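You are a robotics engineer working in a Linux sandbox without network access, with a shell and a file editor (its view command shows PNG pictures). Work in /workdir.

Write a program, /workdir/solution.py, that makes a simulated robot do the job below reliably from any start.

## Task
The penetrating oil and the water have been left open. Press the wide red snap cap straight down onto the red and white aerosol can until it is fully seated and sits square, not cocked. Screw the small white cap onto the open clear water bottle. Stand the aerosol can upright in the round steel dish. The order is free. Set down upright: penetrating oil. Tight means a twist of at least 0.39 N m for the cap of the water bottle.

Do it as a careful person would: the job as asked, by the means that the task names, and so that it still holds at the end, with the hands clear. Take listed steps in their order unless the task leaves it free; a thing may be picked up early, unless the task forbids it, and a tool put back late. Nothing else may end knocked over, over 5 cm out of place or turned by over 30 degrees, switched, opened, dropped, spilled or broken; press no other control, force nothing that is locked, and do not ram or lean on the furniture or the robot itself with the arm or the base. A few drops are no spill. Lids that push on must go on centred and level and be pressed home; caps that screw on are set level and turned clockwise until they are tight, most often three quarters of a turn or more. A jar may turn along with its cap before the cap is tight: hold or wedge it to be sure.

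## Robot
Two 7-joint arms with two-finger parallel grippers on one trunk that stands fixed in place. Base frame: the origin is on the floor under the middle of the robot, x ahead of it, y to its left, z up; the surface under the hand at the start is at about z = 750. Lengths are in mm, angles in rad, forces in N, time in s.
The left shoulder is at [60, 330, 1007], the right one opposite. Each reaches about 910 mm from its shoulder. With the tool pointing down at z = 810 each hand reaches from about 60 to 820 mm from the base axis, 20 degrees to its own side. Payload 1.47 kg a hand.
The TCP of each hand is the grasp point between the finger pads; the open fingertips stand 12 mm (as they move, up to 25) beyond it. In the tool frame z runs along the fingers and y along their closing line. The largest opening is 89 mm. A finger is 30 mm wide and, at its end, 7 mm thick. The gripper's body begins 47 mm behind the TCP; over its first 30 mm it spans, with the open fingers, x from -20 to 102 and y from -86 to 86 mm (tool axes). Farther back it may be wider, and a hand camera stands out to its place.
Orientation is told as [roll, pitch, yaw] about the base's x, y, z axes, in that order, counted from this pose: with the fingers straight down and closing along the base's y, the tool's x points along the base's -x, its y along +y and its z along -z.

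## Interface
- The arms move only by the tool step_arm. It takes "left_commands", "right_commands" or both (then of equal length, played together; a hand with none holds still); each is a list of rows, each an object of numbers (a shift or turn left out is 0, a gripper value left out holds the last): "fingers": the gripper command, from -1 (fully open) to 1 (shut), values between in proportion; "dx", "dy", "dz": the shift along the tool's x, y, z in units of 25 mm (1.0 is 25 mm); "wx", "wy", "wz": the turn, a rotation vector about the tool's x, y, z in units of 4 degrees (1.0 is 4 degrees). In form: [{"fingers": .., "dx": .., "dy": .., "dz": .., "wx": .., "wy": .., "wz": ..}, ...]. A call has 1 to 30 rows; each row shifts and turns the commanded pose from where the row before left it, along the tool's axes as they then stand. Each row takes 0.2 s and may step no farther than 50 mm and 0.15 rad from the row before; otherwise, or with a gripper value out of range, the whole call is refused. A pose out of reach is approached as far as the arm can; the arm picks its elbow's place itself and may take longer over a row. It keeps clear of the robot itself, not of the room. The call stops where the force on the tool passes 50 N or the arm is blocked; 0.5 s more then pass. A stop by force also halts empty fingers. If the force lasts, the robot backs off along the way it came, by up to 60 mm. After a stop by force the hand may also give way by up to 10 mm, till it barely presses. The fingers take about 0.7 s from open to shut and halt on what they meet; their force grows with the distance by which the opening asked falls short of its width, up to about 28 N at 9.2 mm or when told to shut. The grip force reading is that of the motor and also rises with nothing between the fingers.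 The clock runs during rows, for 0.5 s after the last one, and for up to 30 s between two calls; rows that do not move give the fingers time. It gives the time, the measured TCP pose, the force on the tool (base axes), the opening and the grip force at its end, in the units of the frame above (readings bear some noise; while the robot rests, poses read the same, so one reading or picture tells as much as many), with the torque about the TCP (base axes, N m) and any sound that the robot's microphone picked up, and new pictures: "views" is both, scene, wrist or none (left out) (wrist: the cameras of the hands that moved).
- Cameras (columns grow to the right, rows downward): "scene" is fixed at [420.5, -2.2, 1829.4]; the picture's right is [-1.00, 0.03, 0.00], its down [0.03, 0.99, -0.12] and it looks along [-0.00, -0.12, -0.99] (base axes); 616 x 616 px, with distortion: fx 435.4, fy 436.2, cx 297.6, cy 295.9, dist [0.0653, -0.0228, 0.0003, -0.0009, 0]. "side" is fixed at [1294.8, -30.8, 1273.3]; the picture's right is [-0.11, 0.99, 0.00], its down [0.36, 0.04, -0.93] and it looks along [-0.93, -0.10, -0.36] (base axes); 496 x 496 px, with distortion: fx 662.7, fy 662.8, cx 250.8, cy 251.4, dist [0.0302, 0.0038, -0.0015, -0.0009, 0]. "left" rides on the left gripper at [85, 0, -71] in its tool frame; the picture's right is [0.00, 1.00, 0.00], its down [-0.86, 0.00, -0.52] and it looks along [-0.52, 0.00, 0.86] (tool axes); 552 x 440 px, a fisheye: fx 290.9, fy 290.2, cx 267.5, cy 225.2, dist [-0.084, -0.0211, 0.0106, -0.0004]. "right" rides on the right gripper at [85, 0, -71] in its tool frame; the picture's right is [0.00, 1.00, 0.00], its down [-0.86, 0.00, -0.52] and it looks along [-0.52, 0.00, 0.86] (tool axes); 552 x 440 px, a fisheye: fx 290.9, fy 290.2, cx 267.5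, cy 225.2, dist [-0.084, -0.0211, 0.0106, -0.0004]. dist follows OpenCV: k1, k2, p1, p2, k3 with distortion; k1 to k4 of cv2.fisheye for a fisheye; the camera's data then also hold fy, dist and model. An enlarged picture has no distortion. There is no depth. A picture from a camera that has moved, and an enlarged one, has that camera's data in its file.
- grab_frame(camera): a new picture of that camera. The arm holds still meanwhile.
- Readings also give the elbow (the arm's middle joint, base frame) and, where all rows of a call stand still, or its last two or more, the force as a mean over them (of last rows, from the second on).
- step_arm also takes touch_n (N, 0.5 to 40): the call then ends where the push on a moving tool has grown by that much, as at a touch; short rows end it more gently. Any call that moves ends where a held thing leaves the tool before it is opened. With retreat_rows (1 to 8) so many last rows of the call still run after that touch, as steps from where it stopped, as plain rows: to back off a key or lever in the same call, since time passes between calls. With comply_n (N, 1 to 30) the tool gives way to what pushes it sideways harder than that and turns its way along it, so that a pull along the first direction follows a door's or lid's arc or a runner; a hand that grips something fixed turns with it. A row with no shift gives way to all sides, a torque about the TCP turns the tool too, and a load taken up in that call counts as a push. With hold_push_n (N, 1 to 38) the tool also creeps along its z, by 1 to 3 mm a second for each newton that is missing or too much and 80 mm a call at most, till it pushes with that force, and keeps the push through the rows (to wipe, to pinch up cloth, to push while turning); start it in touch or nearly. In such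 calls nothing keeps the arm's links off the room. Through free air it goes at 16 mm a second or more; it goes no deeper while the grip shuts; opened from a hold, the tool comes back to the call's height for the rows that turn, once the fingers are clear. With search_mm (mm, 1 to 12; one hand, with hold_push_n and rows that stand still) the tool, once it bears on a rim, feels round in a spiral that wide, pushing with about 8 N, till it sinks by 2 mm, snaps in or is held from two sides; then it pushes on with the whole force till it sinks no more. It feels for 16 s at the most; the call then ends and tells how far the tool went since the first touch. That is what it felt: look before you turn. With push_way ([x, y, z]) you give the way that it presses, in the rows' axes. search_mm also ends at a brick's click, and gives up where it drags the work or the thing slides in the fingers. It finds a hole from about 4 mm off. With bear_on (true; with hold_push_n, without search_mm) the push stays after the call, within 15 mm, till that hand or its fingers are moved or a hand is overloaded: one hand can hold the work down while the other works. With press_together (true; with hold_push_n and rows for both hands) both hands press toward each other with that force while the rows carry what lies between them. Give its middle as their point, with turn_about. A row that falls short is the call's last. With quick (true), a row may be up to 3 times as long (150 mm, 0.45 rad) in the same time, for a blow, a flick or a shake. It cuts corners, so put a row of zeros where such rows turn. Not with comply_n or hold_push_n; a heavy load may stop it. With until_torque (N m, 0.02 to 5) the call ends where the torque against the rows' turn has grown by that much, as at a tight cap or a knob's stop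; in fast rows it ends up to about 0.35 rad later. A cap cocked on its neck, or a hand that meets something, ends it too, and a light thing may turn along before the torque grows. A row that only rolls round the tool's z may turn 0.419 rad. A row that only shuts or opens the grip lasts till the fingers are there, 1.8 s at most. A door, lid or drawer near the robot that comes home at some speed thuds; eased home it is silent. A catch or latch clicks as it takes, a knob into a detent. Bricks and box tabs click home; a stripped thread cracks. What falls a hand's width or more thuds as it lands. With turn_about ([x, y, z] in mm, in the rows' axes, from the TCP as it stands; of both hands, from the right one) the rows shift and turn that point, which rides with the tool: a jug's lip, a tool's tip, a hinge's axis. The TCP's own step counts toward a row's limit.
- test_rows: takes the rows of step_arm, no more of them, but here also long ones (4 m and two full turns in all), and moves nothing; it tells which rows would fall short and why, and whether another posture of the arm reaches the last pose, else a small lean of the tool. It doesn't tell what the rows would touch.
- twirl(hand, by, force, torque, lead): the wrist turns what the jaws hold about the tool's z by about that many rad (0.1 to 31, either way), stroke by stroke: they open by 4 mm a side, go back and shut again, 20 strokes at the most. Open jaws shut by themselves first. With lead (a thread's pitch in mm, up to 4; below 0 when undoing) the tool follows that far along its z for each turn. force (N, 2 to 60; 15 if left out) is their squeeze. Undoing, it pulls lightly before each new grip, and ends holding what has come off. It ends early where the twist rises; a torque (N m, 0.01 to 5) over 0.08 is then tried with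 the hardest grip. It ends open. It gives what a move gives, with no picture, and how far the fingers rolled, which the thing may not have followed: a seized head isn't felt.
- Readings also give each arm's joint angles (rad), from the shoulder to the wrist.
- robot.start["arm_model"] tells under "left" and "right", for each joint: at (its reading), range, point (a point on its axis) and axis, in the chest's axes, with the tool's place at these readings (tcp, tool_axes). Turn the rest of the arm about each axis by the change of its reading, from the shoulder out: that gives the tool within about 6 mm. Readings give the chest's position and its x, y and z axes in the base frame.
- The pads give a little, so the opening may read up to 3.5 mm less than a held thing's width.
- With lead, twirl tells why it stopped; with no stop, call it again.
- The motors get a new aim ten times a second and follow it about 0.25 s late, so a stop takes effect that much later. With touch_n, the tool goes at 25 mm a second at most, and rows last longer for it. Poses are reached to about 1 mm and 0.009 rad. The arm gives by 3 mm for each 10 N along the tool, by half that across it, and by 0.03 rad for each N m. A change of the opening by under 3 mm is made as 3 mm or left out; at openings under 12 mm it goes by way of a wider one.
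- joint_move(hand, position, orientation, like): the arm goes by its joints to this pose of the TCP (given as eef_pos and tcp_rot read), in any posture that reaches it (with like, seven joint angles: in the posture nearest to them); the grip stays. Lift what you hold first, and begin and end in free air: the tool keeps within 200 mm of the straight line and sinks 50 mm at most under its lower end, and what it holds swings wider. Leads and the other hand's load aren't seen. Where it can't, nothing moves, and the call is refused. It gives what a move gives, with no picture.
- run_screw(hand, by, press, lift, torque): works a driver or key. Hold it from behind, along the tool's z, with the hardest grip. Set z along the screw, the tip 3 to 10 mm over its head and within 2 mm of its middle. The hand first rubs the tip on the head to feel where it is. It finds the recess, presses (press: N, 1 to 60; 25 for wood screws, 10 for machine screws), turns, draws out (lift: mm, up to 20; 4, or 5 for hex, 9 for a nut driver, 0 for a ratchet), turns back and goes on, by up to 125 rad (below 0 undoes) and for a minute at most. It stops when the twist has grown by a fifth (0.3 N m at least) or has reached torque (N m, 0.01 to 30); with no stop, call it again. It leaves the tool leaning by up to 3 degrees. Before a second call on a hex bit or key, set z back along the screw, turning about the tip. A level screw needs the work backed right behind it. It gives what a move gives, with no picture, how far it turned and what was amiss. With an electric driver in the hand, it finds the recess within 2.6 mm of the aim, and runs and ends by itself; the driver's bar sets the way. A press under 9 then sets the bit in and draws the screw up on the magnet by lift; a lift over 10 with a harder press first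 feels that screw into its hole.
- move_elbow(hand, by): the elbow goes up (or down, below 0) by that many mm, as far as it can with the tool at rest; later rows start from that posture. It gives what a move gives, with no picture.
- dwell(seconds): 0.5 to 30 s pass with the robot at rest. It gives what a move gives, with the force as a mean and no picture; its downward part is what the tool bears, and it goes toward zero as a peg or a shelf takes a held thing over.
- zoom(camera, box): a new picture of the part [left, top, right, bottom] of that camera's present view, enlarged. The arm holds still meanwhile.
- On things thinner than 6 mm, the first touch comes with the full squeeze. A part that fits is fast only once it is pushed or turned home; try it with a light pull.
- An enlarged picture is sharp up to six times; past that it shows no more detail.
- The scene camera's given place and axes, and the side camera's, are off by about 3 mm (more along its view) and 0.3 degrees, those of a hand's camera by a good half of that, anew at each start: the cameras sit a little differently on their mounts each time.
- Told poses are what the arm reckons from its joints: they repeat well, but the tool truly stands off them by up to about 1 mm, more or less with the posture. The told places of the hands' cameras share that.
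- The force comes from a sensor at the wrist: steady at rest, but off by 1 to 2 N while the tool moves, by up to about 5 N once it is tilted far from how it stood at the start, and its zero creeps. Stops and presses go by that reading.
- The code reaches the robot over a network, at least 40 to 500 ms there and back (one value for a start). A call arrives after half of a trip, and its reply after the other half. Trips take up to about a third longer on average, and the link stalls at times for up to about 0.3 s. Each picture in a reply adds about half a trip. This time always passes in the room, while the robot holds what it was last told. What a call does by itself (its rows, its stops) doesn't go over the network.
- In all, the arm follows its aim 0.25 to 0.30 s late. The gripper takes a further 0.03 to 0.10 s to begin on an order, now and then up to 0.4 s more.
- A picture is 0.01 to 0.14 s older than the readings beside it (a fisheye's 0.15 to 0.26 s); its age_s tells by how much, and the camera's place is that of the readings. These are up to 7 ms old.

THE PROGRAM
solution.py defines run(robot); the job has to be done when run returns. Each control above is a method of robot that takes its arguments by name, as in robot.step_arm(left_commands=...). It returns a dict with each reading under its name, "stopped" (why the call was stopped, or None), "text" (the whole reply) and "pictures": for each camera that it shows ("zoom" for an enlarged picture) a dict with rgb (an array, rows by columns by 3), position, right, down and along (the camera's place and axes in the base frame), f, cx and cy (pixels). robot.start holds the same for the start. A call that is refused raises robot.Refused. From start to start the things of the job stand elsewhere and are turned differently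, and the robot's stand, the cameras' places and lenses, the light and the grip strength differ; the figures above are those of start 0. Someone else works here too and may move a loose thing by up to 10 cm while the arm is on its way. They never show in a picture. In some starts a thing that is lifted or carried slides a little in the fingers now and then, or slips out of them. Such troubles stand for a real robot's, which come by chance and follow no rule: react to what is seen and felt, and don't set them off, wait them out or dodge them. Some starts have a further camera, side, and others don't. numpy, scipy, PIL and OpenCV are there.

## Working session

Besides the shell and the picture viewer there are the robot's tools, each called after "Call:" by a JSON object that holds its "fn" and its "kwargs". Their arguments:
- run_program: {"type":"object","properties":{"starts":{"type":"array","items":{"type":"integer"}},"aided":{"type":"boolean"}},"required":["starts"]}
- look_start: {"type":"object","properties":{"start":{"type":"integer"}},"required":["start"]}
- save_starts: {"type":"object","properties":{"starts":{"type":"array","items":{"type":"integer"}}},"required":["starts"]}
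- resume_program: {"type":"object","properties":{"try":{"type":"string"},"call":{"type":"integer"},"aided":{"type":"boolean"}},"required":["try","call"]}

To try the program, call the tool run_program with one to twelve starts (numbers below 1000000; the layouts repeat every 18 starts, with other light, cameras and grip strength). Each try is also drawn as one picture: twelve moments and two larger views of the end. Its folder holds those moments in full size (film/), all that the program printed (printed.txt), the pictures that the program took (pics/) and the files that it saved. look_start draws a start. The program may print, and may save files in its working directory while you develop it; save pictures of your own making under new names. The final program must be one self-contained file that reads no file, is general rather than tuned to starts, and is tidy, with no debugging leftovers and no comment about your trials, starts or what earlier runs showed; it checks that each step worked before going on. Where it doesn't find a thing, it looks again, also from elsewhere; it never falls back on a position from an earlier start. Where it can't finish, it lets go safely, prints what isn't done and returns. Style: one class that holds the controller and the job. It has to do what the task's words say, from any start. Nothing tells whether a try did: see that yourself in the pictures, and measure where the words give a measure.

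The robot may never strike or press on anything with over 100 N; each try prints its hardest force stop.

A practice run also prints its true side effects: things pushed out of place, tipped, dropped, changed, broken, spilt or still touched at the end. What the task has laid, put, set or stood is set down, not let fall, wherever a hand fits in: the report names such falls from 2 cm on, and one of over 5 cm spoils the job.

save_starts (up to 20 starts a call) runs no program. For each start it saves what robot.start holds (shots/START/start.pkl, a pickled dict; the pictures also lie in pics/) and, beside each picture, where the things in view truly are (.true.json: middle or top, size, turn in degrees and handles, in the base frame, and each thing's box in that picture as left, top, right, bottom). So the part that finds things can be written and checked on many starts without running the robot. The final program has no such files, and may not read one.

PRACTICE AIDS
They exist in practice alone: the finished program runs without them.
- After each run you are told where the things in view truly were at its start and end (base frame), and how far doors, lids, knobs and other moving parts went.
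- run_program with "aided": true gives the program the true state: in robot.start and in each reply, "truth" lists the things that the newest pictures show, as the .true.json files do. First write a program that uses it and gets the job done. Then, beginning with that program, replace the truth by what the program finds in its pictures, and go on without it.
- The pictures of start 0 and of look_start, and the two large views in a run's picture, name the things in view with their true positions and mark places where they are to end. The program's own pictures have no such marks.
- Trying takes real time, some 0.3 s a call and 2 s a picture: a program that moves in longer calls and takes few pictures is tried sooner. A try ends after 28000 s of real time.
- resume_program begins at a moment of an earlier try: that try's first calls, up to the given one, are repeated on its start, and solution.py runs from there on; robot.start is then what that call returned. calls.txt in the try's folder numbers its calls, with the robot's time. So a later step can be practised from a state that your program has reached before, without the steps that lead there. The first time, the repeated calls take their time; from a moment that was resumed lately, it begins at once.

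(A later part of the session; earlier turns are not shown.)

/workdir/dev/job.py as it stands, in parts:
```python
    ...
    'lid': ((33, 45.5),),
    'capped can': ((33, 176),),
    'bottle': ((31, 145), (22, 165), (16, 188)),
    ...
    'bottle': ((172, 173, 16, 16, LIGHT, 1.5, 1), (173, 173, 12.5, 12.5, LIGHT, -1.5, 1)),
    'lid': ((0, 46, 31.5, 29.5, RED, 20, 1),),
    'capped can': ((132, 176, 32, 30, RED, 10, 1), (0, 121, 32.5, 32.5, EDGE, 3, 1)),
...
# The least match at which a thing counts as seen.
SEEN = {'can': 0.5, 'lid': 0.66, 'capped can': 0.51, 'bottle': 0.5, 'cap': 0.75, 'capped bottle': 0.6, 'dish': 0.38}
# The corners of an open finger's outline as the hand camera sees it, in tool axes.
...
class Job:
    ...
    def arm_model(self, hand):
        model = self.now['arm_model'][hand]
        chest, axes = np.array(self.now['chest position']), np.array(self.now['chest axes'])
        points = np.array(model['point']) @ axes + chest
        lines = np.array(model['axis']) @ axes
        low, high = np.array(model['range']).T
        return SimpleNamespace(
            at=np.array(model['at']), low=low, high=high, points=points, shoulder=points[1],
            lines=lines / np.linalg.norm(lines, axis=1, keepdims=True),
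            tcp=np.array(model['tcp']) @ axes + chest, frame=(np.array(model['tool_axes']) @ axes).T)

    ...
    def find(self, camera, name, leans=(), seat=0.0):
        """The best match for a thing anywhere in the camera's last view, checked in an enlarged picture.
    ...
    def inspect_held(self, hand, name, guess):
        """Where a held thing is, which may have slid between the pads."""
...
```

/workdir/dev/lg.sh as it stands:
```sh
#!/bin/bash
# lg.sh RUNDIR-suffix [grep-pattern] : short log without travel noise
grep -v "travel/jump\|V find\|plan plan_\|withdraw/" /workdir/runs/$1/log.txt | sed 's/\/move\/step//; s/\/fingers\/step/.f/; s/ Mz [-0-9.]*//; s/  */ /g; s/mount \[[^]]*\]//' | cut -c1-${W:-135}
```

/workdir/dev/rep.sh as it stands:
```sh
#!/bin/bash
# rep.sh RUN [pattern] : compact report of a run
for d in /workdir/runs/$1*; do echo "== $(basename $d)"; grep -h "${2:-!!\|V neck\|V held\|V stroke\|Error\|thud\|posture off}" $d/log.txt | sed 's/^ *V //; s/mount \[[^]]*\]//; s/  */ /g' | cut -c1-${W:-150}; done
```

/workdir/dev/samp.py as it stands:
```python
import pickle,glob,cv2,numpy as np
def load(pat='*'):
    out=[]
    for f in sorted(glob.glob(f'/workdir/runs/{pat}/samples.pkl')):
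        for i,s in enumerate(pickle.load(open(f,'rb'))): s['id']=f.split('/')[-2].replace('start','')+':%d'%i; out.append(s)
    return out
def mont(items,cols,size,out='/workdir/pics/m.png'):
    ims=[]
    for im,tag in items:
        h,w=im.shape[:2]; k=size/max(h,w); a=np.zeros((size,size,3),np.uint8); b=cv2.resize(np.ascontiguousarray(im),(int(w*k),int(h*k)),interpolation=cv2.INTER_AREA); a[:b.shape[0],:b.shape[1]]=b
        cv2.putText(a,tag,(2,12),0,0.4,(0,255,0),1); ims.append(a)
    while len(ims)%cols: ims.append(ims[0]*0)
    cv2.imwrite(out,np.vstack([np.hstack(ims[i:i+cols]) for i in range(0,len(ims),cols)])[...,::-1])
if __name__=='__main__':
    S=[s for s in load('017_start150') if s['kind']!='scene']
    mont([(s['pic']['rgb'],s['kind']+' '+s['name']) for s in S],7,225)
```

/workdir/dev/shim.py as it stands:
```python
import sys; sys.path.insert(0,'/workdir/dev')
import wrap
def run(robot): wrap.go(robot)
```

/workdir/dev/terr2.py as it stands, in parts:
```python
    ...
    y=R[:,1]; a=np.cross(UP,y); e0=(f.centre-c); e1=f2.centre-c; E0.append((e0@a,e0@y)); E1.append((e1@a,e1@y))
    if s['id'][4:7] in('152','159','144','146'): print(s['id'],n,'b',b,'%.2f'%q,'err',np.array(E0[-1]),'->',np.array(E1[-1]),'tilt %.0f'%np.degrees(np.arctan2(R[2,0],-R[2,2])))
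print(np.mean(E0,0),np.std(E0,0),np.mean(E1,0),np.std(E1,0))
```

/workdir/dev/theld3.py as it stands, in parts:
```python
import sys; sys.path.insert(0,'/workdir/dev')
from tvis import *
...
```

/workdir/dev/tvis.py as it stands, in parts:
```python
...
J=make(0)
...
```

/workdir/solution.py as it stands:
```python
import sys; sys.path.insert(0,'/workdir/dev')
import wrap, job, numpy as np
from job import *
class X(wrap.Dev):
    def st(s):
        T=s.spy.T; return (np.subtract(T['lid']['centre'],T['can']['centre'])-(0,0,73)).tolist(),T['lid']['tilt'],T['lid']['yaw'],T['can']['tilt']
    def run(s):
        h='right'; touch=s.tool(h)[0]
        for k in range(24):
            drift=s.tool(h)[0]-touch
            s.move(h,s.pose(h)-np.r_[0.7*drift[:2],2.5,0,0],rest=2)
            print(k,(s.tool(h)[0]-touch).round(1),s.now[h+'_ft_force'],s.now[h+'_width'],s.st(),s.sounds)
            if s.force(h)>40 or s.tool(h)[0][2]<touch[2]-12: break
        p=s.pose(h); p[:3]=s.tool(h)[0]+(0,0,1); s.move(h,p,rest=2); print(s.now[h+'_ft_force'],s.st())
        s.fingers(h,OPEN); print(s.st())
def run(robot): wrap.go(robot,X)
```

```bash
cd /workdir; sed -i "s/'lid': ((0, 46, 31.5, 29.5, RED, 20, 1),),/'lid': ((0, 46, 32.5, 31, RED, 20, 1),),/" dev/job.py; python - <<'EOF'
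import sys,re,glob; sys.path.insert(0,'/workdir/dev')
from tvis import *
import job
W={}
for f in glob.glob('runs/023*/log.txt'):
    w=None
    for l in open(f):
        m=re.search(r' w ([0-9.]+) ',l)
        if m: w=float(m.group(1))
        m=re.search(r'V held .*#(\d+)',l)
        if m: W[f.split('/')[1].replace('start','')+':'+m.group(1)]=w
def held(s,name):
    s['pic']['position']=np.array(s['pic']['position'])
    J.tool=lambda h:s['tool']; J.zoom=lambda *a:s['pic']; J.pictures={'left':s['pic']}
    J.now=dict(J.now,left_width=W[s['id']])
    return J.inspect_held('left',name,s['guess'])
S=load('023*')
A=[s for s in S if s['kind']=='held' and 'found' in s and s['id'] in W]
for n in ('cap','capped can'):
    R=[]
    for s in A:
        if s['name']==n:
            t=held(s,n); R.append(np.r_[t.centre-s['found'].centre,t.score-s['found'].score])
    R=np.array(R); print(n,len(R),R.mean(0),abs(R).max(0))
# perched lid
import time
seen=set()
for s in S:
    T=s['truth']
    if s['kind'] in('scene','zoom') and 'lid' in T and T['lid']['centre'][2]>890 and (s['kind']=='scene' or s['name']=='capped can'):
        key=(s['id'][:7],s['kind'],T['lid']['tilt'],T['lid']['centre'][2]>910)
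        if key in seen or key[3] or (s['kind']=='scene' and key[2]==0): continue
        seen.add(key); s['pic']['position']=np.array(s['pic']['position'])
        J.things={}; J.pictures={'scene':s['pic']}; J.zoom=lambda *a:s['pic']; t0=time.time()
        t=J.find('scene','lid',(0,.25,.5),131)
        if t.score: print(s['id'],s['kind'],T['lid']['tilt'],'%.2f'%t.score,t.centre-T['lid']['centre'],'tilt %.0f'%np.degrees(np.arccos(t.axis[2])),'can',(t.centre-37*t.axis-T['can']['centre'])[:2],'%.1fs'%(time.time()-t0))
        else: print(s['id'],'none')
EOF
```

```text
cap 28 [ 0.13 -0.21  0.19  0.01] [3.   3.14 2.61 0.04]
capped can 18 [-0.29  0.13  0.4  -0.  ] [1.49 2.17 4.11 0.01]
023_218:25 zoom 0 0.84 [-0.24 -1.16  0.75] tilt 0 can [-0.24 -1.16] 0.3s
023_219:29 zoom 0 0.76 [-1.14 -0.8   0.75] tilt 0 can [-1.14 -0.8 ] 0.3s
023_220:20 zoom 0 0.83 [-1.75 -0.86  0.75] tilt 14 can [ 5.66 -6.24] 0.3s
023_222:62 zoom 0 0.80 [0.88 2.46 0.75] tilt 0 can [0.88 2.46] 0.3s
023_224:35 zoom 0 0.76 [-0.44 -0.97  0.75] tilt 0 can [-0.44 -0.97] 0.3s
023_225:58 zoom 29 0.81 [17.2  -3.07  1.75] tilt 29 can [21.85 -0.64] 0.3s
023_225:65 scene 29 0.69 [18.44 -4.43  1.75] tilt 29 can [23.09 -2.  ] 1.2s
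023_226:26 zoom 9 0.80 [18.35 -4.79 -0.25] tilt 14 can [18.2  -5.79] 0.3s
023_226:28 scene 9 0.62 [19.97 -5.39 -0.25] tilt 0 can [28.97 -6.39] 1.2s
023_226:32 zoom 10 0.83 [ 1.63  2.22 -0.25] tilt 14 can [2.48 3.22] 0.2s
023_226:35 scene 10 0.65 [ 3.27  1.5  -0.25] tilt 14 can [4.12 2.5 ] 1.1s
023_226:39 zoom 14 0.81 [ 2.79  1.   -0.25] tilt 29 can [-2.95  3.  ] 0.3s
023_226:48 scene 14 0.67 [ 4.03  0.58 -0.25] tilt 29 can [-1.71  2.58] 1.1s
023_228:26 zoom 13 0.81 [13.54  2.79 -0.25] tilt 29 can [6.8  5.79] 0.2s
023_228:27 scene 13 0.66 [15.18  2.19 -0.25] tilt 29 can [8.44 5.19] 1.5s
023_228:31 zoom 14 0.83 [ 3.99  0.53 -0.25] tilt 29 can [-1.75  1.53] 0.3s
023_228:45 scene 14 0.67 [ 5.37  0.53 -0.25] tilt 29 can [-0.37  1.53] 1.5s
023_228:157 zoom 12 0.77 [ 3.75 -0.59 -0.25] tilt 29 can [-3.99  5.41] 0.3s
023_228:170 scene 12 0.64 [ 4.97 -0.71 -0.25] tilt 29 can [-2.77  5.29] 1.6s
023_229:33 zoom 0 0.86 [-0.38 -0.52  0.75] tilt 0 can [-0.38 -0.52] 0.3s
023_230:24 zoom 0 0.84 [5.21 0.38 0.75] tilt 0 can [5.21 0.38] 0.3s
023_231:23 zoom 0 0.78 [-2.11  0.3   0.75] tilt 0 can [-2.11  0.3 ] 0.3s
023_232:23 zoom 0 0.80 [-5.82  5.22  0.75] tilt 0 can [-5.82  5.22] 0.3s
```

```bash
cd /workdir; python - <<'EOF'
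import sys,re,glob; sys.path.insert(0,'/workdir/dev')
from tvis import *
import job
W={}
for f in glob.glob('runs/023*/log.txt'):
    w=None
    for l in open(f):
        m=re.search(r' w ([0-9.]+) ',l)
        if m: w=float(m.group(1))
        m=re.search(r'V held .*#(\d+)',l)
        if m: W[f.split('/')[1].replace('start','')+':'+m.group(1)]=w
def held(s,name,w):
    s['pic']['position']=np.array(s['pic']['position'])
    J.tool=lambda h:s['tool']; J.zoom=lambda *a:s['pic']; J.pictures={'left':s['pic']}
    J.now=dict(J.now,left_width=w)
    return J.inspect_held('left',name,s['guess'])
for s in load('023*'):
    if s['kind']=='held' and s['id'] in W and s['name']!='lid':
        t=held(s,s['name'],W[s['id']]); u=held(s,s['name'],99); T=s['truth'][s['name'].split()[-1]]; c=np.add(T['centre'],(0,0,7*(s['name']!='cap')))
        if abs(t.centre-u.centre).max()>0.7: print(s['id'],s['name'],W[s['id']],t.centre-c,'%.2f'%t.score,'| round',u.centre-c,'%.2f'%u.score)
EOF
```

```text
023_218:10 cap 31.2 [-0.31 -0.56  0.24] 0.94 | round [ 0.77 -0.04  0.57] 0.93
023_218:11 cap 31.2 [-0.16 -0.04  0.33] 0.91 | round [-0.68 -0.57 -0.52] 0.91
023_218:35 capped can 65.7 [-0.66 -0.28 -4.01] 0.51 | round [ 0.83 -2.46 -8.12] 0.51
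023_219:10 cap 31.2 [ 1.13 -1.1   0.59] 0.87 | round [ 0.74 -0.97 -0.45] 0.87
023_219:11 cap 31.2 [0.21 3.88 4.18] 0.90 | round [0.63 5.49 5.94] 0.89
023_219:12 cap 31.2 [ 1.05 -1.    0.25] 0.90 | round [0.57 0.71 2.39] 0.90
023_219:13 cap 31.2 [1.03 1.7  2.21] 0.90 | round [0.79 4.84 4.82] 0.88
023_222:14 cap 31.2 [0.89 0.81 1.04] 0.90 | round [-0.59  1.08 -0.48] 0.89
023_224:21 cap 31.2 [0.3  0.64 0.07] 0.95 | round [ 0.96  1.18 -0.92] 0.93
023_225:11 cap 31.3 [0.14 0.31 0.57] 0.92 | round [ 0.9   0.65 -0.48] 0.91
023_225:12 cap 31.3 [-1.16 -0.18  0.6 ] 0.90 | round [ 0.01  0.34 -0.99] 0.88
023_226:11 cap 31.1 [-0.67  0.57  1.23] 0.96 | round [-1.3  -0.07 -0.05] 0.95
023_228:12 cap 31.2 [-0.13  0.94  0.8 ] 0.92 | round [ 1.21 -0.76 -0.72] 0.90
023_229:11 cap 31.2 [0.53 0.61 1.6 ] 0.93 | round [-0.23 -0.57  0.17] 0.92
023_229:12 cap 31.2 [1.05 0.38 1.29] 0.94 | round [ 0.6  -0.46  0.23] 0.94
023_230:10 cap 31.2 [ 2.58 -1.42 -1.13] 0.79 | round [-0.42 -1.98  1.29] 0.82
023_231:10 cap 31.3 [ 1.57 -1.05 -0.77] 0.90 | round [1.83 0.53 1.32] 0.91
023_231:32 capped can 65.1 [-0.54 -0.19 -3.66] 0.54 | round [ 0.26 -0.18 -4.82] 0.55
023_231:33 capped can 65.1 [-0.8  -0.61 -3.28] 0.50 | round [-0.32 -0.24 -4.11] 0.50
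023_232:9 cap 31.3 [ 0.11 -0.23  1.48] 0.94 | round [-0.68  0.41  0.5 ] 0.94
```

```bash
cd /workdir; sed -i "s/SEEN = {'can': 0.5,/SEEN = {'can': 0.56,/" dev/job.py; cp dev/shim.py solution.py; python -c "
import sys; sys.path.insert(0,'dev'); import wrap"
```

```text
(no output)
```

Call:
{"fn": "resume_program", "kwargs": {"try": "023_start226", "call": 110, "aided": true}}

```text
start 226: the program ran to its end; ended at 705 s after 257 calls; force stops 0; side effects: none; picture: runs/030_start226/film.png
truly, at the start (base frame, mm): penetrating oil can middle [720.0, -146.0, 831.0], turned -133.0 degrees; bottle of water middle [313.0, 194.0, 844.0], turned 143.0 degrees; nipple dish top [299.0, -78.0, 764.0], turned 32.0 degrees; spoke 6 anticlockwise of the valve hole middle [656.0, 309.0, 867.0], turned to -0.0 degrees (shut 0.0, open 25.0); spoke 8 anticlockwise of the valve hole middle [669.0, 299.0, 868.0], turned to 0.0 degrees (shut 0.0, open 25.0); spoke 4 anticlockwise of the valve hole middle [628.0, 367.0, 867.0], turned to -0.0 degrees (shut 0.0, open 25.0); spoke 5 anticlockwise of the valve hole middle [624.0, 342.0, 842.0], turned to 0.0 degrees (shut 0.0, open 25.0); spoke 3 anticlockwise of the valve hole middle [621.0, 358.0, 842.0], turned to -0.0 degrees (shut 0.0, open 25.0); spoke 2 anticlockwise of the valve hole middle [627.0, 383.0, 862.0], turned to -0.0 degrees (shut 0.0, open 25.0); spoke 7 anticlockwise of the valve hole middle [665.0, 292.0, 842.0], turned to 0.0 degrees (shut 0.0, open 25.0); spoke 9 anticlockwise of the valve hole middle [678.0, 284.0, 836.0], turned to 0.0 degrees (shut 0.0, open 25.0); kitchen scale tare button middle [544.0, -575.0, 769.0], slid to -0.0 (shut 0.0, open 2.0); cap of the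 water bottle middle [460.0, -20.0, 758.0], turned -90.0 degrees; spoke 10 anticlockwise of the valve hole middle [728.0, 283.0, 850.0], turned to 0.0 degrees (shut 0.0, open 25.0); spoke 1 anticlockwise of the valve hole middle [633.0, 419.0, 825.0], turned to -0.0 degrees (shut 0.0, open 25.0); spoke 12 anticlockwise of the valve hole middle [744.0, 286.0, 848.0], turned to 0.0 degrees (shut 0.0, open 25.0)
truly, at the end (base frame, mm): penetrating oil can middle [301.0, -78.0, 845.0], turned -148.0 degrees; bottle of water middle [310.0, 193.0, 844.0], turned 136.0 degrees; nipple dish top [299.0, -78.0, 764.0], turned 32.0 degrees; cap of the water bottle middle [310.0, 193.0, 934.0], turned 4.0 degrees; kitchen scale tare button middle [544.0, -575.0, 769.0], slid to -0.0 (shut 0.0, open 2.0); spoke 2 anticlockwise of the valve hole middle [627.0, 383.0, 862.0], turned to -0.0 degrees (shut 0.0, open 25.0); spoke 4 anticlockwise of the valve hole middle [628.0, 367.0, 867.0], turned to -0.0 degrees (shut 0.0, open 25.0)
truly, parts that move: spoke 6 anticlockwise of the valve hole turns from 0 (shut) to 25 (open) degrees: -0 at the start, -0 to -0 on the way, -0 at the end; spoke 8 anticlockwise of the valve hole turns from 0 (shut) to 25 (open) degrees: 0 at the start, 0 to 0 on the way, 0 at the end; spoke 4 anticlockwise of the valve hole turns from 0 (shut) to 25 (open) degrees: -0 at the start, -0 to -0 on the way, -0 at the end; spoke 5 anticlockwise of the valve hole turns from 0 (shut) to 25 (open) degrees: 0 at the start, 0 to 0 on the way, 0 at the end; spoke 3 anticlockwise of the valve hole turns from 0 (shut) to 25 (open) degrees: -0 at the start, -0 to -0 on the way, -0 at the end; spoke 2 anticlockwise of the valve hole turns from 0 (shut) to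 25 (open) degrees: -0 at the start, -0 to -0 on the way, -0 at the end; spoke 7 anticlockwise of the valve hole turns from 0 (shut) to 25 (open) degrees: 0 at the start, 0 to 0 on the way, 0 at the end; spoke 9 anticlockwise of the valve hole turns from 0 (shut) to 25 (open) degrees: 0 at the start, 0 to 0 on the way, 0 at the end
```

```bash
cd /workdir; ls runs | tail -3; W=140 dev/rep.sh 030 '!!\|V survey\|V fetch\|V held\|V stroke\|V inspect\|Error\|thud\|snap\|perched'; grep "~ lid\|~ cap" runs/030_start226/log.txt | sed 's/  */ /g' | tr '\n' ';' | cut -c1-1500
```

```text
028_start226
029_start228
030_start226
== 030_start226
find scene lid perched 0.80 [ 732. -154. 904.] [-5.6, -1.8, 1.8]
survey dish(292,-80)0.75 capped bottle(306,193)0.82 lid(732,-153)0.80[0.4, -0.3, 0.9] can(717,-143)0.00
inspect right capped bottle 0.67 err [-0.3, 0.3, 2.0] miss [5.18 1.26 0. ] #4
inspect right capped bottle 0.70 err [-0.6, 0.3, 2.0] miss [-0.36 -0.06 0. ] #5
stroke 2 deg 0.66
stroke -46 deg 0.00
stroke 34 deg 0.56
stroke -46 deg 0.00
stroke 72 deg 0.57
stroke -46 deg 0.00
stroke 113 deg 0.58
stroke -46 deg 0.00
stroke 151 deg 0.58
find scene lid perched 0.80 [ 737. -153. 904.] [-0.9, -0.5, 1.8]
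survey dish(297,-78)0.75 capped bottle(308,193)0.82 lid(737,-152)0.80[0.4, -0.3, 0.9] can(722,-142)0.00
fetch lid right 8.0 [-30. 35.] > [-53. 35.] [ 737. -153.] > [ 561. -114.] lift 65
inspect right lid 0.65 err [-0.4, 2.6, 1.8] miss [0.54 3.1 0. ] #10
survey dish(298,-75)0.75 capped bottle(309,196)0.82 lid(559,-105)0.80 can(723,-144)0.65
fetch lid right 4.0 [-20. 35.] > [-43. 35.] [ 559. -105.] > [ 723. -145.] lift 181
inspect right lid 0.89 err [0.6, 1.0, -0.2] miss [ 0.6 -0.96 0. ] #17
inspect right can 0.61 err [0.1, 1.6, -0.5] miss [-3.82 2.4 0. ] #18
held lid 0.94 err [1.0, 0.9, 0.7] slid [ 0.44 -0.84 1.2 ] #19
held lid 0.95 err [0.6, 0.5, 0.7] slid [-0.24 -1.2 -0.24] #20
184 [586.8] press/move/step r [719.7, -143.8, 911.2] F [-1.5, -0.8, 24.1] Mz -0.03 w 64.8 28.3 snap
survey dish(294,-74)0.75 capped bottle(306,197)0.82 capped can(712,-139)0.69
fetch capped can right 6.6 [-20. 65.] > [-34. 65.] [ 706. -137.] > [438. -45.] lift 18
inspect right capped can 0.66 err [-1.0, 1.2, 7.0] miss [ 3.1 -2.44 0. ] #25
survey dish(297,-76)0.76 capped bottle(309,195)0.82 capped can(447,-53)0.71
fetch capped can left 3.2 [-159. 0.] > [-163. 0.] [447. -53.] > [298. -77.] lift 62
inspect left capped can 0.63 err [-1.4, -0.6, 7.0] miss [-1.44 -2.1 0. ] #30
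inspect left dish 0.46 err [0.4, 0.3, 0.0] miss [3.04 1.26 0. ] #31
held capped can 0.52 err [-1.9, 0.4, 3.7] slid [-0.96 0.36 3.52] #32
held capped can 0.51 err [-1.0, -0.1, 3.5] slid [-0.96 0.36 3.52] #33
survey dish(299,-76)0.56 capped bottle(310,194)0.82 capped can(302,-77)0.72
 ~ cap [311, 194, 934] 0 6; ~ cap [311, 194, 935] 0 125; ~ cap [311, 194, 934] 0 12; ~ cap [310, 194, 934] 0 10; ~ cap [311, 194, 934] 0 5; ~ cap [311, 194, 935] 0 141; ~ cap [310, 194, 934] 0 26; ~ cap [310, 195, 934] 0 12; ~ cap [310, 194, 934] 1 11; ~ cap [310, 195, 934] 1 8; ~ cap [310, 194, 934] 1 7; ~ cap [311, 195, 934] 1 4; ~ cap [310, 194, 934] 1 4; ~ cap [311, 195, 934] 1 3; ~ cap [310, 194, 934] 1 2; ~ cap [311, 195, 934] 1 4; ~ cap [311, 194, 934] 1 4; ~ cap [311, 195, 934] 1 4; ~ cap [310, 193, 934] 0 4; ~ lid [740, -150, 906] 26 -77; ~ lid [563, -113, 971] 26 -100; ~ lid [562, -112, 883] 26 -100; ~ lid [562, -111, 794] 26 -100; ~ lid [562, -111, 785] 26 -100; ~ lid [559, -107, 773] 0 -97; ~ lid [560, -106, 773] 0 -97; ~ lid [661, -88, 954] 0 -120; ~ lid [661, -89, 954] 0 -120; ~ lid [719, -143, 950] 0 -120; ~ lid [719, -143, 941] 0 -120; ~ lid [720, -143, 904] 0 -120; ~ lid [719, -143, 904] 0 -120; ~ lid [720, -143, 904] 0 -120; ~ lid [720, -143, 904] 1 -120; ~ lid [720, -143, 903] 1 -120; ~ lid [720, -143, 903] 0 -120; ~ lid [718, -143, 903] 1 -120; ~ lid [717, -143, 903] 0 -120; ~ lid [717, -144, 903] 0 -121; ~ lid [447, -55, 921] 0 -134; ~ lid [447, -55, 903] 0 -134; ~ lid [448, -56, 903] 0 -134; ~ lid [408, -45, 964] 0 -138; ~ lid [300, -78, 962] 0 -138; ~ lid [301, -78, 954] 0 -138; ~ lid [301, -78, 917] 0 -138;
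```

```bash
cd /workdir; for d in runs/01[7-9]* runs/02[0-3]*; do echo "$(basename $d): $(grep -h '^!!' $d/log.txt | cut -c4-75 | sort | uniq -c | sort -rn | head -3 | sed 's/  */ /g' | tr '\n' ';' | cut -c1-200)"; done; grep -h "~ can" runs/01[7-9]*/log.txt runs/02[0-3]*/log.txt | awk '$6>10' | head
```

```text
017_start144:  1 turned 255.67256967424942 0.58;
017_start145: 
017_start146:  1 turned 273.03579259708823 0.56;
017_start148: 
017_start150:  1 turned 253.88631486895784 0.47;
017_start152:  1 turned 547.5774210233469 0.58;
017_start155: 
017_start157:  1 turned 254.98166646615832 0.56;
017_start159:  1 turned 254.32047912131728 0.59; 1 the right hand was stopped in row 10 (right hand): the held thing left t;
017_start161: 
018_start152: 
019_start162: 
019_start163:  4 the right hand fell short of its aim; 1 the right arm was stopped (left hand): the arm was blocked; the commande; 1 the bottle is not where it was;
020_start163:  1 the lid has turned in the fingers;
020_start166:  6 the right hand touched something on its way; 6 no way is open for the next step; 3 the capped can is not where it was;
020_start173: 
020_start179: 
021_start180:  1 the right hand touched something on its way; 1 the lid is not where it was;
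021_start185:  1 the cap is not where it was;
021_start187:  3 the right hand fell short of its aim;
022_start188: 
022_start198:  2 the right hand does not hold the lid;
023_start218: 
023_start219: 
023_start220:  2 no way is open for the next step;
023_start222:  2 the lid does not go onto the can;
023_start224: 
023_start225:  6 the can is nowhere to be seen; 5 the capped can is nowhere to be seen; 1 the right hand was stopped in row 6 (right hand): the held thing left th;
023_start226:  5 the lid is nowhere to be seen; 5 the capped can is nowhere to be seen; 3 the right hand was stopped in row 3 (right hand): the arm was blocked; t;
023_start228:  5 the capped can is nowhere to be seen; 4 the lid is nowhere to be seen; 3 the right hand was stopped in row 3 (right hand): the arm was blocked; t;
023_start229:  1 the right hand was stopped in row 5 (right hand): the held thing left th; 1 the right hand does not hold the lid;
023_start230: 
023_start231: 
023_start232: 
        ~ can [558, -104, 783] 90 37
        ~ can [553, -108, 783] 90 37grep: runs/018_start152/log.txt: No such file or directory
```

```bash
cd /workdir; grep -l "~ can .* 90 " runs/0*/log.txt; W=150 dev/lg.sh 017_start159 | grep -B8 -A8 "left the" | head -30; W=150 dev/lg.sh 020_start166 | grep -B6 -A10 "can .* 90 " | head -40;  W=150 dev/rep.sh 023_start220 '!!\|V survey\|V fetch'
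```

```text
runs/019_start163/log.txt
 plan <genexpr> right (5.6, [-47.0, 35.0], [821.0, -111.0])
79 [138.5] fetch.f r [310.1, -519.8, 1136.9] F [0.0, -0.3, -0.2] w 88.4 0.1 
82 [144.7] travel r [628.3, -131.0, 950.1] F [-0.2, -0.4, -0.3] w 88.4 0.1 
84 [151.5] creep r [520.2, -139.3, 850.7] F [0.0, -0.5, -0.1] w 88.4 0.0 
86 [152.6] fetch r [520.5, -139.4, 850.8] F [0.1, -0.4, 0.0] w 88.4 0.1 
87 [156.1] creep r [520.2, -139.2, 781.0] F [-0.2, -0.5, 0.0] w 88.4 0.1 
88 [157.9] grip.f r [519.9, -138.8, 781.6] F [-0.4, -0.4, 0.5] w 59.8 25.1 
 ~ lid [521, -140, 773] 0 -90
89 [160.6] fetch r [706.6, -124.7, 963.1] F [-0.6, -0.2, -0.7] w 0.0 22.1 stopped in row 10 (right hand): the held thing left the tool; the commanded 
 ~ lid [699, -102, 774] 179 -144
!! the right hand was stopped in row 10 (right hand): the held thing left the tool; the commanded pose is now the measured one
90 [162.1] fingers/step r [706.8, -124.8, 963.0] F [-0.1, -0.4, -0.4] w 88.7 0.0 
 ~ lid [699, -102, 773] 180 -144
== 023_start220
survey dish(512,-217)0.87 cap(665,-21)0.96 bottle(475,46)0.90 lid(725,-141)0.83 can(593,-42)0.66
!! no way is open for the next step
survey dish(512,-217)0.87 cap(665,-21)0.96 bottle(475,46)0.90 lid(725,-141)0.83 can(593,-42)0.66
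fetch lid right 6.7 [-16. 20.] > [-30. 20.] [ 726. -141.] > [594. -43.] lift 181
survey dish(505,-216)0.88 cap(658,-20)0.96 bottle(468,47)0.90 capped can(586,-41)0.76
!! no way is open for the next step
survey dish(505,-216)0.87 cap(658,-20)0.96 bottle(468,47)0.90 capped can(586,-41)0.76
fetch cap left 34.3 [ 51. -22.] > [ 36. -22.] [659. -20.] > [583. 158.] lift 205
survey dish(507,-215)0.88 cap(584,158)0.96 bottle(470,48)0.90 capped can(587,-40)0.76
fetch cap left 5.8 [-102. 0.] > [-167. 0.] [586. 160.] > [472. 50.] lift 208
survey dish(507,-215)0.88 capped bottle(470,49)0.88 capped can(588,-40)0.76
fetch capped can right 3.5 [-103. 0.] > [-107. 0.] [588. -40.] > [ 508. -215.] lift 62
survey dish(504,-215)0.71 capped bottle(467,49)0.87 capped can(504,-213)0.74
```

Call:
{"fn": "run_program", "kwargs": {"starts": [234,235,236,237,238,239,240,241,242], "aided": true}}

```text
start 234: the program ran to its end; ended at 524 s after 316 calls; force stops 0; side effects: none; picture: runs/031_start234/film.png
truly, at the start (base frame, mm): penetrating oil can middle [791.0, -176.0, 831.0], turned 106.0 degrees; bottle of water middle [397.0, 17.0, 844.0], turned 19.0 degrees; nipple dish top [392.0, -219.0, 764.0], turned -41.0 degrees; steel parts dish middle [392.0, -219.0, 771.0], turned -41.0 degrees
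truly, at the end (base frame, mm): penetrating oil can middle [395.0, -219.0, 845.0], turned 84.0 degrees; bottle of water middle [398.0, 17.0, 844.0], turned 18.0 degrees; nipple dish top [392.0, -219.0, 764.0], turned -41.0 degrees; lid middle [395.0, -219.0, 917.0], turned -73.0 degrees
truly, parts that move: spoke 4 anticlockwise of the valve hole turns from 0 (shut) to 25 (open) degrees: -0 at the start, -0 to -0 on the way, -0 at the end; spoke 2 anticlockwise of the valve hole turns from 0 (shut) to 25 (open) degrees: -0 at the start, -0 to -0 on the way, -0 at the end; spoke 3 anticlockwise of the valve hole turns from 0 (shut) to 25 (open) degrees: -0 at the start, -0 to -0 on the way, -0 at the end; spoke 5 anticlockwise of the valve hole turns from 0 (shut) to 25 (open) degrees: 0 at the start, 0 to 0 on the way, 0 at the end; spoke 6 anticlockwise of the valve hole turns from 0 (shut) to 25 (open) degrees: -0 at the start, -0 to -0 on the way, -0 at the end; kitchen scale tare button slides from 0 (shut) to 2 (open) mm: -0 at the start, -0 to -0 on the way, -0 at the end; degreaser spray trigger turns from 0 (shut) to 20 (open) degrees: -0 at the start, -0 to -0 on the way, -0 at the end; spoke 8 anticlockwise of the valve hole turns from 0 (shut) to 25 (open) degrees: 0 at the start, 0 to 0 on the way, 0 at the end
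[40] the right hand fell short of its aim
[268] the right hand was stopped in row 4 (right hand): the held thing left the tool; the commanded pose is now the measured one
[268] the right hand does not hold the cap

start 235: the program ran to its end; ended at 290 s after 185 calls; force stops 0; side effects: none; picture: runs/031_start235/film.png
truly, at the start (base frame, mm): penetrating oil can middle [531.0, 33.0, 831.0], turned 2.0 degrees; bottle of water middle [512.0, 126.0, 844.0], turned 126.0 degrees; nipple dish top [451.0, -148.0, 764.0], turned 172.0 degrees; steel parts dish middle [451.0, -148.0, 771.0], turned 172.0 degrees; cap of the water bottle middle [610.0, 80.0, 758.0], turned -90.0 degrees
truly, at the end (base frame, mm): penetrating oil can middle [454.0, -149.0, 845.0], turned -32.0 degrees; bottle of water middle [511.0, 127.0, 844.0], turned 128.0 degrees; nipple dish top [451.0, -148.0, 764.0], turned 172.0 degrees
truly, parts that move: spoke 2 anticlockwise of the valve hole turns from 0 (shut) to 25 (open) degrees: -0 at the start, -0 to -0 on the way, -0 at the end; spoke 28 anticlockwise of the valve hole turns from 0 (shut) to 25 (open) degrees: -0 at the start, -0 to -0 on the way, -0 at the end; spoke 26 anticlockwise of the valve hole turns from 0 (shut) to 25 (open) degrees: -0 at the start, -0 to -0 on the way, -0 at the end; wheel axle turns from 0 (shut) to 360 (open) degrees: 0 at the start, 0 to 0 on the way, 0 at the end; spoke 6 anticlockwise of the valve hole turns from 0 (shut) to 25 (open) degrees: -0 at the start, -0 to -0 on the way, -0 at the end; spoke 8 anticlockwise of the valve hole turns from 0 (shut) to 25 (open) degrees: 0 at the start, 0 to 0 on the way, 0 at the end; spoke 4 anticlockwise of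 the valve hole turns from 0 (shut) to 25 (open) degrees: -0 at the start, -0 to -0 on the way, -0 at the end; kitchen scale tare button slides from 0 (shut) to 2 (open) mm: -0 at the start, -0 to -0 on the way, -0 at the end
[238] the left hand was stopped in row 4 (left hand): the held thing left the tool; the commanded pose is now the measured one
[238] the left hand does not hold the capped can

start 236: the program ran to its end; ended at 285 s after 191 calls; force stops 0; side effects: none; picture: runs/031_start236/film.png
truly, at the start (base frame, mm): penetrating oil can middle [758.0, -50.0, 831.0], turned -77.0 degrees; bottle of water middle [532.0, 188.0, 844.0], turned -23.0 degrees; nipple dish top [470.0, -75.0, 764.0], turned 20.0 degrees; steel parts dish middle [470.0, -75.0, 771.0], turned 20.0 degrees
truly, at the end (base frame, mm): penetrating oil can middle [471.0, -74.0, 845.0], turned -75.0 degrees; bottle of water middle [530.0, 189.0, 844.0], turned -27.0 degrees; nipple dish top [470.0, -75.0, 764.0], turned 20.0 degrees; cap of the water bottle middle [530.0, 189.0, 934.0], turned -19.0 degrees
truly, parts that move: spoke 5 anticlockwise of the valve hole turns from 0 (shut) to 25 (open) degrees: 0 at the start, 0 to 0 on the way, 0 at the end; spoke 3 anticlockwise of the valve hole turns from 0 (shut) to 25 (open) degrees: -0 at the start, -0 to -0 on the way, -0 at the end; spoke 4 anticlockwise of the valve hole turns from 0 (shut) to 25 (open) degrees: -0 at the start, -0 to -0 on the way, -0 at the end; spoke 6 anticlockwise of the valve hole turns from 0 (shut) to 25 (open) degrees: -0 at the start, -0 to -0 on the way, -0 at the end; spoke 7 anticlockwise of the valve hole turns from 0 (shut) to 25 (open) degrees: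 0 at the start, 0 to 0 on the way, 0 at the end; spoke 2 anticlockwise of the valve hole turns from 0 (shut) to 25 (open) degrees: -0 at the start, -0 to -0 on the way, -0 at the end; spoke 8 anticlockwise of the valve hole turns from 0 (shut) to 25 (open) degrees: 0 at the start, 0 to 0 on the way, 0 at the end; spoke 9 anticlockwise of the valve hole turns from 0 (shut) to 25 (open) degrees: 0 at the start, 0 to 0 on the way, 0 at the end

start 237: the program ran to its end; ended at 303 s after 184 calls; force stops 0; side effects: none; picture: runs/031_start237/film.png
truly, at the start (base frame, mm): penetrating oil can middle [809.0, -124.0, 831.0], turned -120.0 degrees; bottle of water middle [284.0, 55.0, 844.0], turned 173.0 degrees; nipple dish top [370.0, -229.0, 764.0], turned -8.0 degrees; steel parts dish middle [370.0, -229.0, 771.0], turned -8.0 degrees; lid middle [520.0, -140.0, 773.0], turned -90.0 degrees; spanner middle [535.0, -300.0, 754.0], turned -78.0 degrees; cap of the water bottle middle [460.0, -20.0, 758.0], turned -90.0 degrees; axle nut middle [640.0, -235.0, 754.0], turned -90.0 degrees; spoke 6 anticlockwise of the valve hole middle [656.0, 309.0, 867.0], turned to -0.0 degrees (shut 0.0, open 25.0); spoke 8 anticlockwise of the valve hole middle [669.0, 299.0, 868.0], turned to 0.0 degrees (shut 0.0, open 25.0); spoke 7 anticlockwise of the valve hole middle [665.0, 292.0, 842.0], turned to 0.0 degrees (shut 0.0, open 25.0); spoke 5 anticlockwise of the valve hole middle [624.0, 342.0, 842.0], turned to 0.0 degrees (shut 0.0, open 25.0); spoke 4 anticlockwise of the valve hole middle [628.0, 367.0, 867.0], turned to -0.0 degrees (shut 0.0, open 25.0); spoke 9 anticlockwise of the valve hole middle [678.0, 284.0, 836.0],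 turned to 0.0 degrees (shut 0.0, open 25.0); spoke 3 anticlockwise of the valve hole middle [621.0, 358.0, 842.0], turned to -0.0 degrees (shut 0.0, open 25.0)
truly, at the end (base frame, mm): penetrating oil can middle [373.0, -227.0, 845.0], turned -113.0 degrees; bottle of water middle [283.0, 55.0, 844.0], turned 171.0 degrees; nipple dish top [370.0, -229.0, 764.0], turned -8.0 degrees; lid middle [373.0, -227.0, 917.0], turned -21.0 degrees; kitchen scale tare button middle [544.0, -575.0, 769.0], slid to -0.0 (shut 0.0, open 2.0); spoke 2 anticlockwise of the valve hole middle [627.0, 383.0, 862.0], turned to -0.0 degrees (shut 0.0, open 25.0); spoke 4 anticlockwise of the valve hole middle [628.0, 367.0, 867.0], turned to -0.0 degrees (shut 0.0, open 25.0)
truly, parts that move: spoke 6 anticlockwise of the valve hole turns from 0 (shut) to 25 (open) degrees: -0 at the start, -0 to -0 on the way, -0 at the end; spoke 8 anticlockwise of the valve hole turns from 0 (shut) to 25 (open) degrees: 0 at the start, 0 to 0 on the way, 0 at the end; spoke 7 anticlockwise of the valve hole turns from 0 (shut) to 25 (open) degrees: 0 at the start, 0 to 0 on the way, 0 at the end; spoke 5 anticlockwise of the valve hole turns from 0 (shut) to 25 (open) degrees: 0 at the start, 0 to 0 on the way, 0 at the end; spoke 4 anticlockwise of the valve hole turns from 0 (shut) to 25 (open) degrees: -0 at the start, -0 to -0 on the way, -0 at the end; spoke 9 anticlockwise of the valve hole turns from 0 (shut) to 25 (open) degrees: 0 at the start, 0 to 0 on the way, 0 at the end; spoke 3 anticlockwise of the valve hole turns from 0 (shut) to 25 (open) degrees: -0 at the start, -0 to -0 on the way, -0 at the end; spoke 2 anticlockwise of the valve hole turns from 0 (shut) to 25 (open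) degrees: -0 at the start, -0 to -0 on the way, -0 at the end

start 238: the program ran to its end; ended at 250 s after 176 calls; force stops 0; side effects: none; picture: runs/031_start238/film.png
truly, at the start (base frame, mm): penetrating oil can middle [589.0, -41.0, 831.0], turned -105.0 degrees; bottle of water middle [471.0, 49.0, 844.0], turned -47.0 degrees; nipple dish top [506.0, -216.0, 764.0], turned 109.0 degrees; steel parts dish middle [506.0, -216.0, 771.0], turned 109.0 degrees
truly, at the end (base frame, mm): penetrating oil can middle [506.0, -215.0, 845.0], turned -108.0 degrees; bottle of water middle [471.0, 50.0, 844.0], turned -48.0 degrees; nipple dish top [506.0, -216.0, 764.0], turned 109.0 degrees; lid middle [506.0, -215.0, 917.0], turned -30.0 degrees
truly, parts that move: kitchen scale tare button slides from 0 (shut) to 2 (open) mm: -0 at the start, -0 to -0 on the way, -0 at the end; spoke 6 anticlockwise of the valve hole turns from 0 (shut) to 25 (open) degrees: -0 at the start, -0 to -0 on the way, -0 at the end; spoke 4 anticlockwise of the valve hole turns from 0 (shut) to 25 (open) degrees: -0 at the start, -0 to -0 on the way, -0 at the end; spoke 8 anticlockwise of the valve hole turns from 0 (shut) to 25 (open) degrees: 0 at the start, 0 to 0 on the way, 0 at the end; spoke 2 anticlockwise of the valve hole turns from 0 (shut) to 25 (open) degrees: -0 at the start, -0 to -0 on the way, -0 at the end; spoke 10 anticlockwise of the valve hole turns from 0 (shut) to 25 (open) degrees: 0 at the start, 0 to 0 on the way, 0 at the end; spoke 12 anticlockwise of the valve hole turns from 0 (shut) to 25 (open) degrees: 0 at the start, 0 to 0 on the way, 0 at the end
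[13] no way is open for the next step

start 239: the program ran to its end; ended at 325 s after 185 calls; force stops 0; side effects: none; picture: runs/031_start239/film.png
truly, at the start (base frame, mm): penetrating oil can middle [732.0, -64.0, 831.0], turned 156.0 degrees; bottle of water middle [448.0, 85.0, 844.0], turned -24.0 degrees; nipple dish top [441.0, -163.0, 764.0], turned 27.0 degrees; steel parts dish middle [441.0, -163.0, 771.0], turned 27.0 degrees; lid middle [620.0, -90.0, 773.0], turned -90.0 degrees; spanner middle [635.0, -250.0, 754.0], turned -78.0 degrees; cap of the water bottle middle [560.0, 30.0, 758.0], turned -90.0 degrees; spoke nipple middle [719.0, 300.0, 875.0], turned 34.0 degrees; axle nut middle [740.0, -185.0, 754.0], turned -90.0 degrees
truly, at the end (base frame, mm): penetrating oil can middle [443.0, -164.0, 845.0], turned 146.0 degrees; bottle of water middle [446.0, 87.0, 844.0], turned -25.0 degrees; nipple dish top [441.0, -163.0, 764.0], turned 27.0 degrees; lid middle [443.0, -164.0, 917.0], turned -95.0 degrees
truly, parts that move: spoke 4 anticlockwise of the valve hole turns from 0 (shut) to 25 (open) degrees: -0 at the start, -0 to -0 on the way, -0 at the end; spoke 5 anticlockwise of the valve hole turns from 0 (shut) to 25 (open) degrees: 0 at the start, 0 to 0 on the way, 0 at the end; spoke 2 anticlockwise of the valve hole turns from 0 (shut) to 25 (open) degrees: -0 at the start, -0 to -0 on the way, -0 at the end; spoke 3 anticlockwise of the valve hole turns from 0 (shut) to 25 (open) degrees: -0 at the start, -0 to -0 on the way, -0 at the end; spoke 6 anticlockwise of the valve hole turns from 0 (shut) to 25 (open) degrees: -0 at the start, -0 to -0 on the way, -0 at the end; kitchen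 scale tare button slides from 0 (shut) to 2 (open) mm: -0 at the start, -0 to -0 on the way, -0 at the end; spoke 8 anticlockwise of the valve hole turns from 0 (shut) to 25 (open) degrees: 0 at the start, 0 to 0 on the way, 0 at the end; spoke 7 anticlockwise of the valve hole turns from 0 (shut) to 25 (open) degrees: 0 at the start, 0 to 0 on the way, 0 at the end

start 240: the program ran to its end; ended at 287 s after 192 calls; force stops 0; side effects: none; picture: runs/031_start240/film.png
truly, at the start (base frame, mm): penetrating oil can middle [883.0, -157.0, 831.0], turned 155.0 degrees; bottle of water middle [532.0, 182.0, 844.0], turned 103.0 degrees; nipple dish top [428.0, 42.0, 764.0], turned -80.0 degrees; steel parts dish middle [428.0, 42.0, 771.0], turned -80.0 degrees; lid middle [670.0, -90.0, 773.0], turned -90.0 degrees; cap of the water bottle middle [610.0, 30.0, 758.0], turned -90.0 degrees
truly, at the end (base frame, mm): penetrating oil can middle [430.0, 44.0, 845.0], turned 139.0 degrees; bottle of water middle [532.0, 185.0, 844.0], turned 101.0 degrees; nipple dish top [428.0, 42.0, 764.0], turned -80.0 degrees; cap of the water bottle middle [532.0, 185.0, 934.0], turned 15.0 degrees
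truly, parts that move: kitchen scale tare button slides from 0 (shut) to 2 (open) mm: -0 at the start, -0 to -0 on the way, -0 at the end; spoke 5 anticlockwise of the valve hole turns from 0 (shut) to 25 (open) degrees: 0 at the start, 0 to 0 on the way, 0 at the end; spoke 6 anticlockwise of the valve hole turns from 0 (shut) to 25 (open) degrees: -0 at the start, -0 to -0 on the way, -0 at the end; spoke 3 anticlockwise of the valve hole turns from 0 (shut) to 25 (open) degrees: -0 at the start, -0 to -0 on the way, -0 at the end; spoke 4 anticlockwise of the valve hole turns from 0 (shut) to 25 (open) degrees: -0 at the start, -0 to -0 on the way, -0 at the end; spoke 8 anticlockwise of the valve hole turns from 0 (shut) to 25 (open) degrees: 0 at the start, 0 to 0 on the way, 0 at the end; spoke 7 anticlockwise of the valve hole turns from 0 (shut) to 25 (open) degrees: 0 at the start, 0 to 0 on the way, 0 at the end; spoke 2 anticlockwise of the valve hole turns from 0 (shut) to 25 (open) degrees: -0 at the start, -0 to -0 on the way, -0 at the end

start 241: the program ran to its end; ended at 270 s after 187 calls; force stops 0; side effects: none; picture: runs/031_start241/film.png
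truly, at the start (base frame, mm): penetrating oil can middle [783.0, -49.0, 831.0], turned -25.0 degrees; bottle of water middle [557.0, 134.0, 844.0], turned -136.0 degrees; nipple dish top [474.0, -142.0, 764.0], turned -26.0 degrees; steel parts dish middle [474.0, -142.0, 771.0], turned -26.0 degrees
truly, at the end (base frame, mm): penetrating oil can middle [473.0, -143.0, 845.0], turned -35.0 degrees; bottle of water middle [558.0, 135.0, 844.0], turned -137.0 degrees; nipple dish top [474.0, -142.0, 764.0], turned -26.0 degrees
truly, parts that move: kitchen scale tare button slides from 0 (shut) to 2 (open) mm: -0 at the start, -0 to -0 on the way, -0 at the end; spoke 5 anticlockwise of the valve hole turns from 0 (shut) to 25 (open) degrees: 0 at the start, 0 to 0 on the way, 0 at the end; spoke 6 anticlockwise of the valve hole turns from 0 (shut) to 25 (open) degrees: -0 at the start, -0 to -0 on the way, -0 at the end; spoke 3 anticlockwise of the valve hole turns from 0 (shut) to 25 (open) degrees: -0 at the start, -0 to -0 on the way, -0 at the end; spoke 4 anticlockwise of the valve hole turns from 0 (shut) to 25 (open) degrees: -0 at the start, -0 to -0 on the way, -0 at the end; spoke 8 anticlockwise of the valve hole turns from 0 (shut) to 25 (open) degrees: 0 at the start, 0 to 0 on the way, 0 at the end; spoke 2 anticlockwise of the valve hole turns from 0 (shut) to 25 (open) degrees: -0 at the start, -0 to -0 on the way, -0 at the end; spoke 1 anticlockwise of the valve hole turns from 0 (shut) to 25 (open) degrees: -0 at the start, -0 to -0 on the way, -0 at the end

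start 242: the program ran to its end; ended at 442 s after 221 calls; force stops 0; side effects: none; picture: runs/031_start242/film.png
truly, at the start (base frame, mm): penetrating oil can middle [774.0, 21.0, 831.0], turned -49.0 degrees; bottle of water middle [416.0, 151.0, 844.0], turned 93.0 degrees; nipple dish top [333.0, -133.0, 764.0], turned 59.0 degrees; steel parts dish middle [333.0, -133.0, 771.0], turned 59.0 degrees; cap of the water bottle middle [460.0, 80.0, 758.0], turned -90.0 degrees; spoke nipple middle [594.0, 376.0, 878.0], turned 31.0 degrees; spoke nipple middle [619.0, 350.0, 875.0], turned 34.0 degrees; spoke nipple middle [575.0, 406.0, 878.0], turned 32.0 degrees; spoke nipple middle [648.0, 331.0, 870.0], turned 22.0 degrees; lid middle [520.0, -40.0, 773.0], turned -90.0 degrees; spanner middle [535.0, -200.0, 754.0], turned -78.0 degrees; spoke nipple middle [680.0, 318.0, 863.0], turned 40.0 degrees
truly, at the end (base frame, mm): penetrating oil can middle [335.0, -133.0, 845.0], turned -19.0 degrees; bottle of water middle [414.0, 153.0, 844.0], turned 92.0 degrees; nipple dish top [333.0, -133.0, 764.0], turned 59.0 degrees; spoke nipple middle [575.0, 406.0, 878.0], turned 32.0 degrees; spoke nipple middle [594.0, 376.0, 878.0], turned 31.0 degrees; spoke 4 anticlockwise of the valve hole middle [628.0, 467.0, 867.0], turned to -0.0 degrees (shut 0.0, open 25.0); spoke 2 anticlockwise of the valve hole middle [627.0, 483.0, 862.0], turned to -0.0 degrees (shut 0.0, open 25.0); cap of the water bottle middle [414.0, 153.0, 934.0], turned -23.0 degrees; spoke 3 anticlockwise of the valve hole middle [621.0, 458.0, 842.0], turned to -0.0 degrees (shut 0.0, open 25.0); kitchen scale tare button middle [544.0, -475.0, 769.0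], slid to -0.0 (shut 0.0, open 2.0); spoke nipple middle [619.0, 350.0, 875.0], turned 34.0 degrees; spoke 5 anticlockwise of the valve hole middle [624.0, 442.0, 842.0], turned to 0.0 degrees (shut 0.0, open 25.0); lid middle [335.0, -133.0, 917.0], turned -92.0 degrees; spoke 1 anticlockwise of the valve hole middle [633.0, 519.0, 825.0], turned to -0.0 degrees (shut 0.0, open 25.0)
truly, parts that move: kitchen scale tare button slides from 0 (shut) to 2 (open) mm: -0 at the start, -0 to -0 on the way, -0 at the end; spoke 6 anticlockwise of the valve hole turns from 0 (shut) to 25 (open) degrees: -0 at the start, -0 to -0 on the way, -0 at the end; spoke 4 anticlockwise of the valve hole turns from 0 (shut) to 25 (open) degrees: -0 at the start, -0 to -0 on the way, -0 at the end; spoke 8 anticlockwise of the valve hole turns from 0 (shut) to 25 (open) degrees: 0 at the start, 0 to 0 on the way, 0 at the end; spoke 5 anticlockwise of the valve hole turns from 0 (shut) to 25 (open) degrees: 0 at the start, 0 to 0 on the way, 0 at the end; spoke 3 anticlockwise of the valve hole turns from 0 (shut) to 25 (open) degrees: -0 at the start, -0 to -0 on the way, -0 at the end; spoke 2 anticlockwise of the valve hole turns from 0 (shut) to 25 (open) degrees: -0 at the start, -0 to -0 on the way, -0 at the end; spoke 7 anticlockwise of the valve hole turns from 0 (shut) to 25 (open) degrees: 0 at the start, 0 to 0 on the way, 0 at the end
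```

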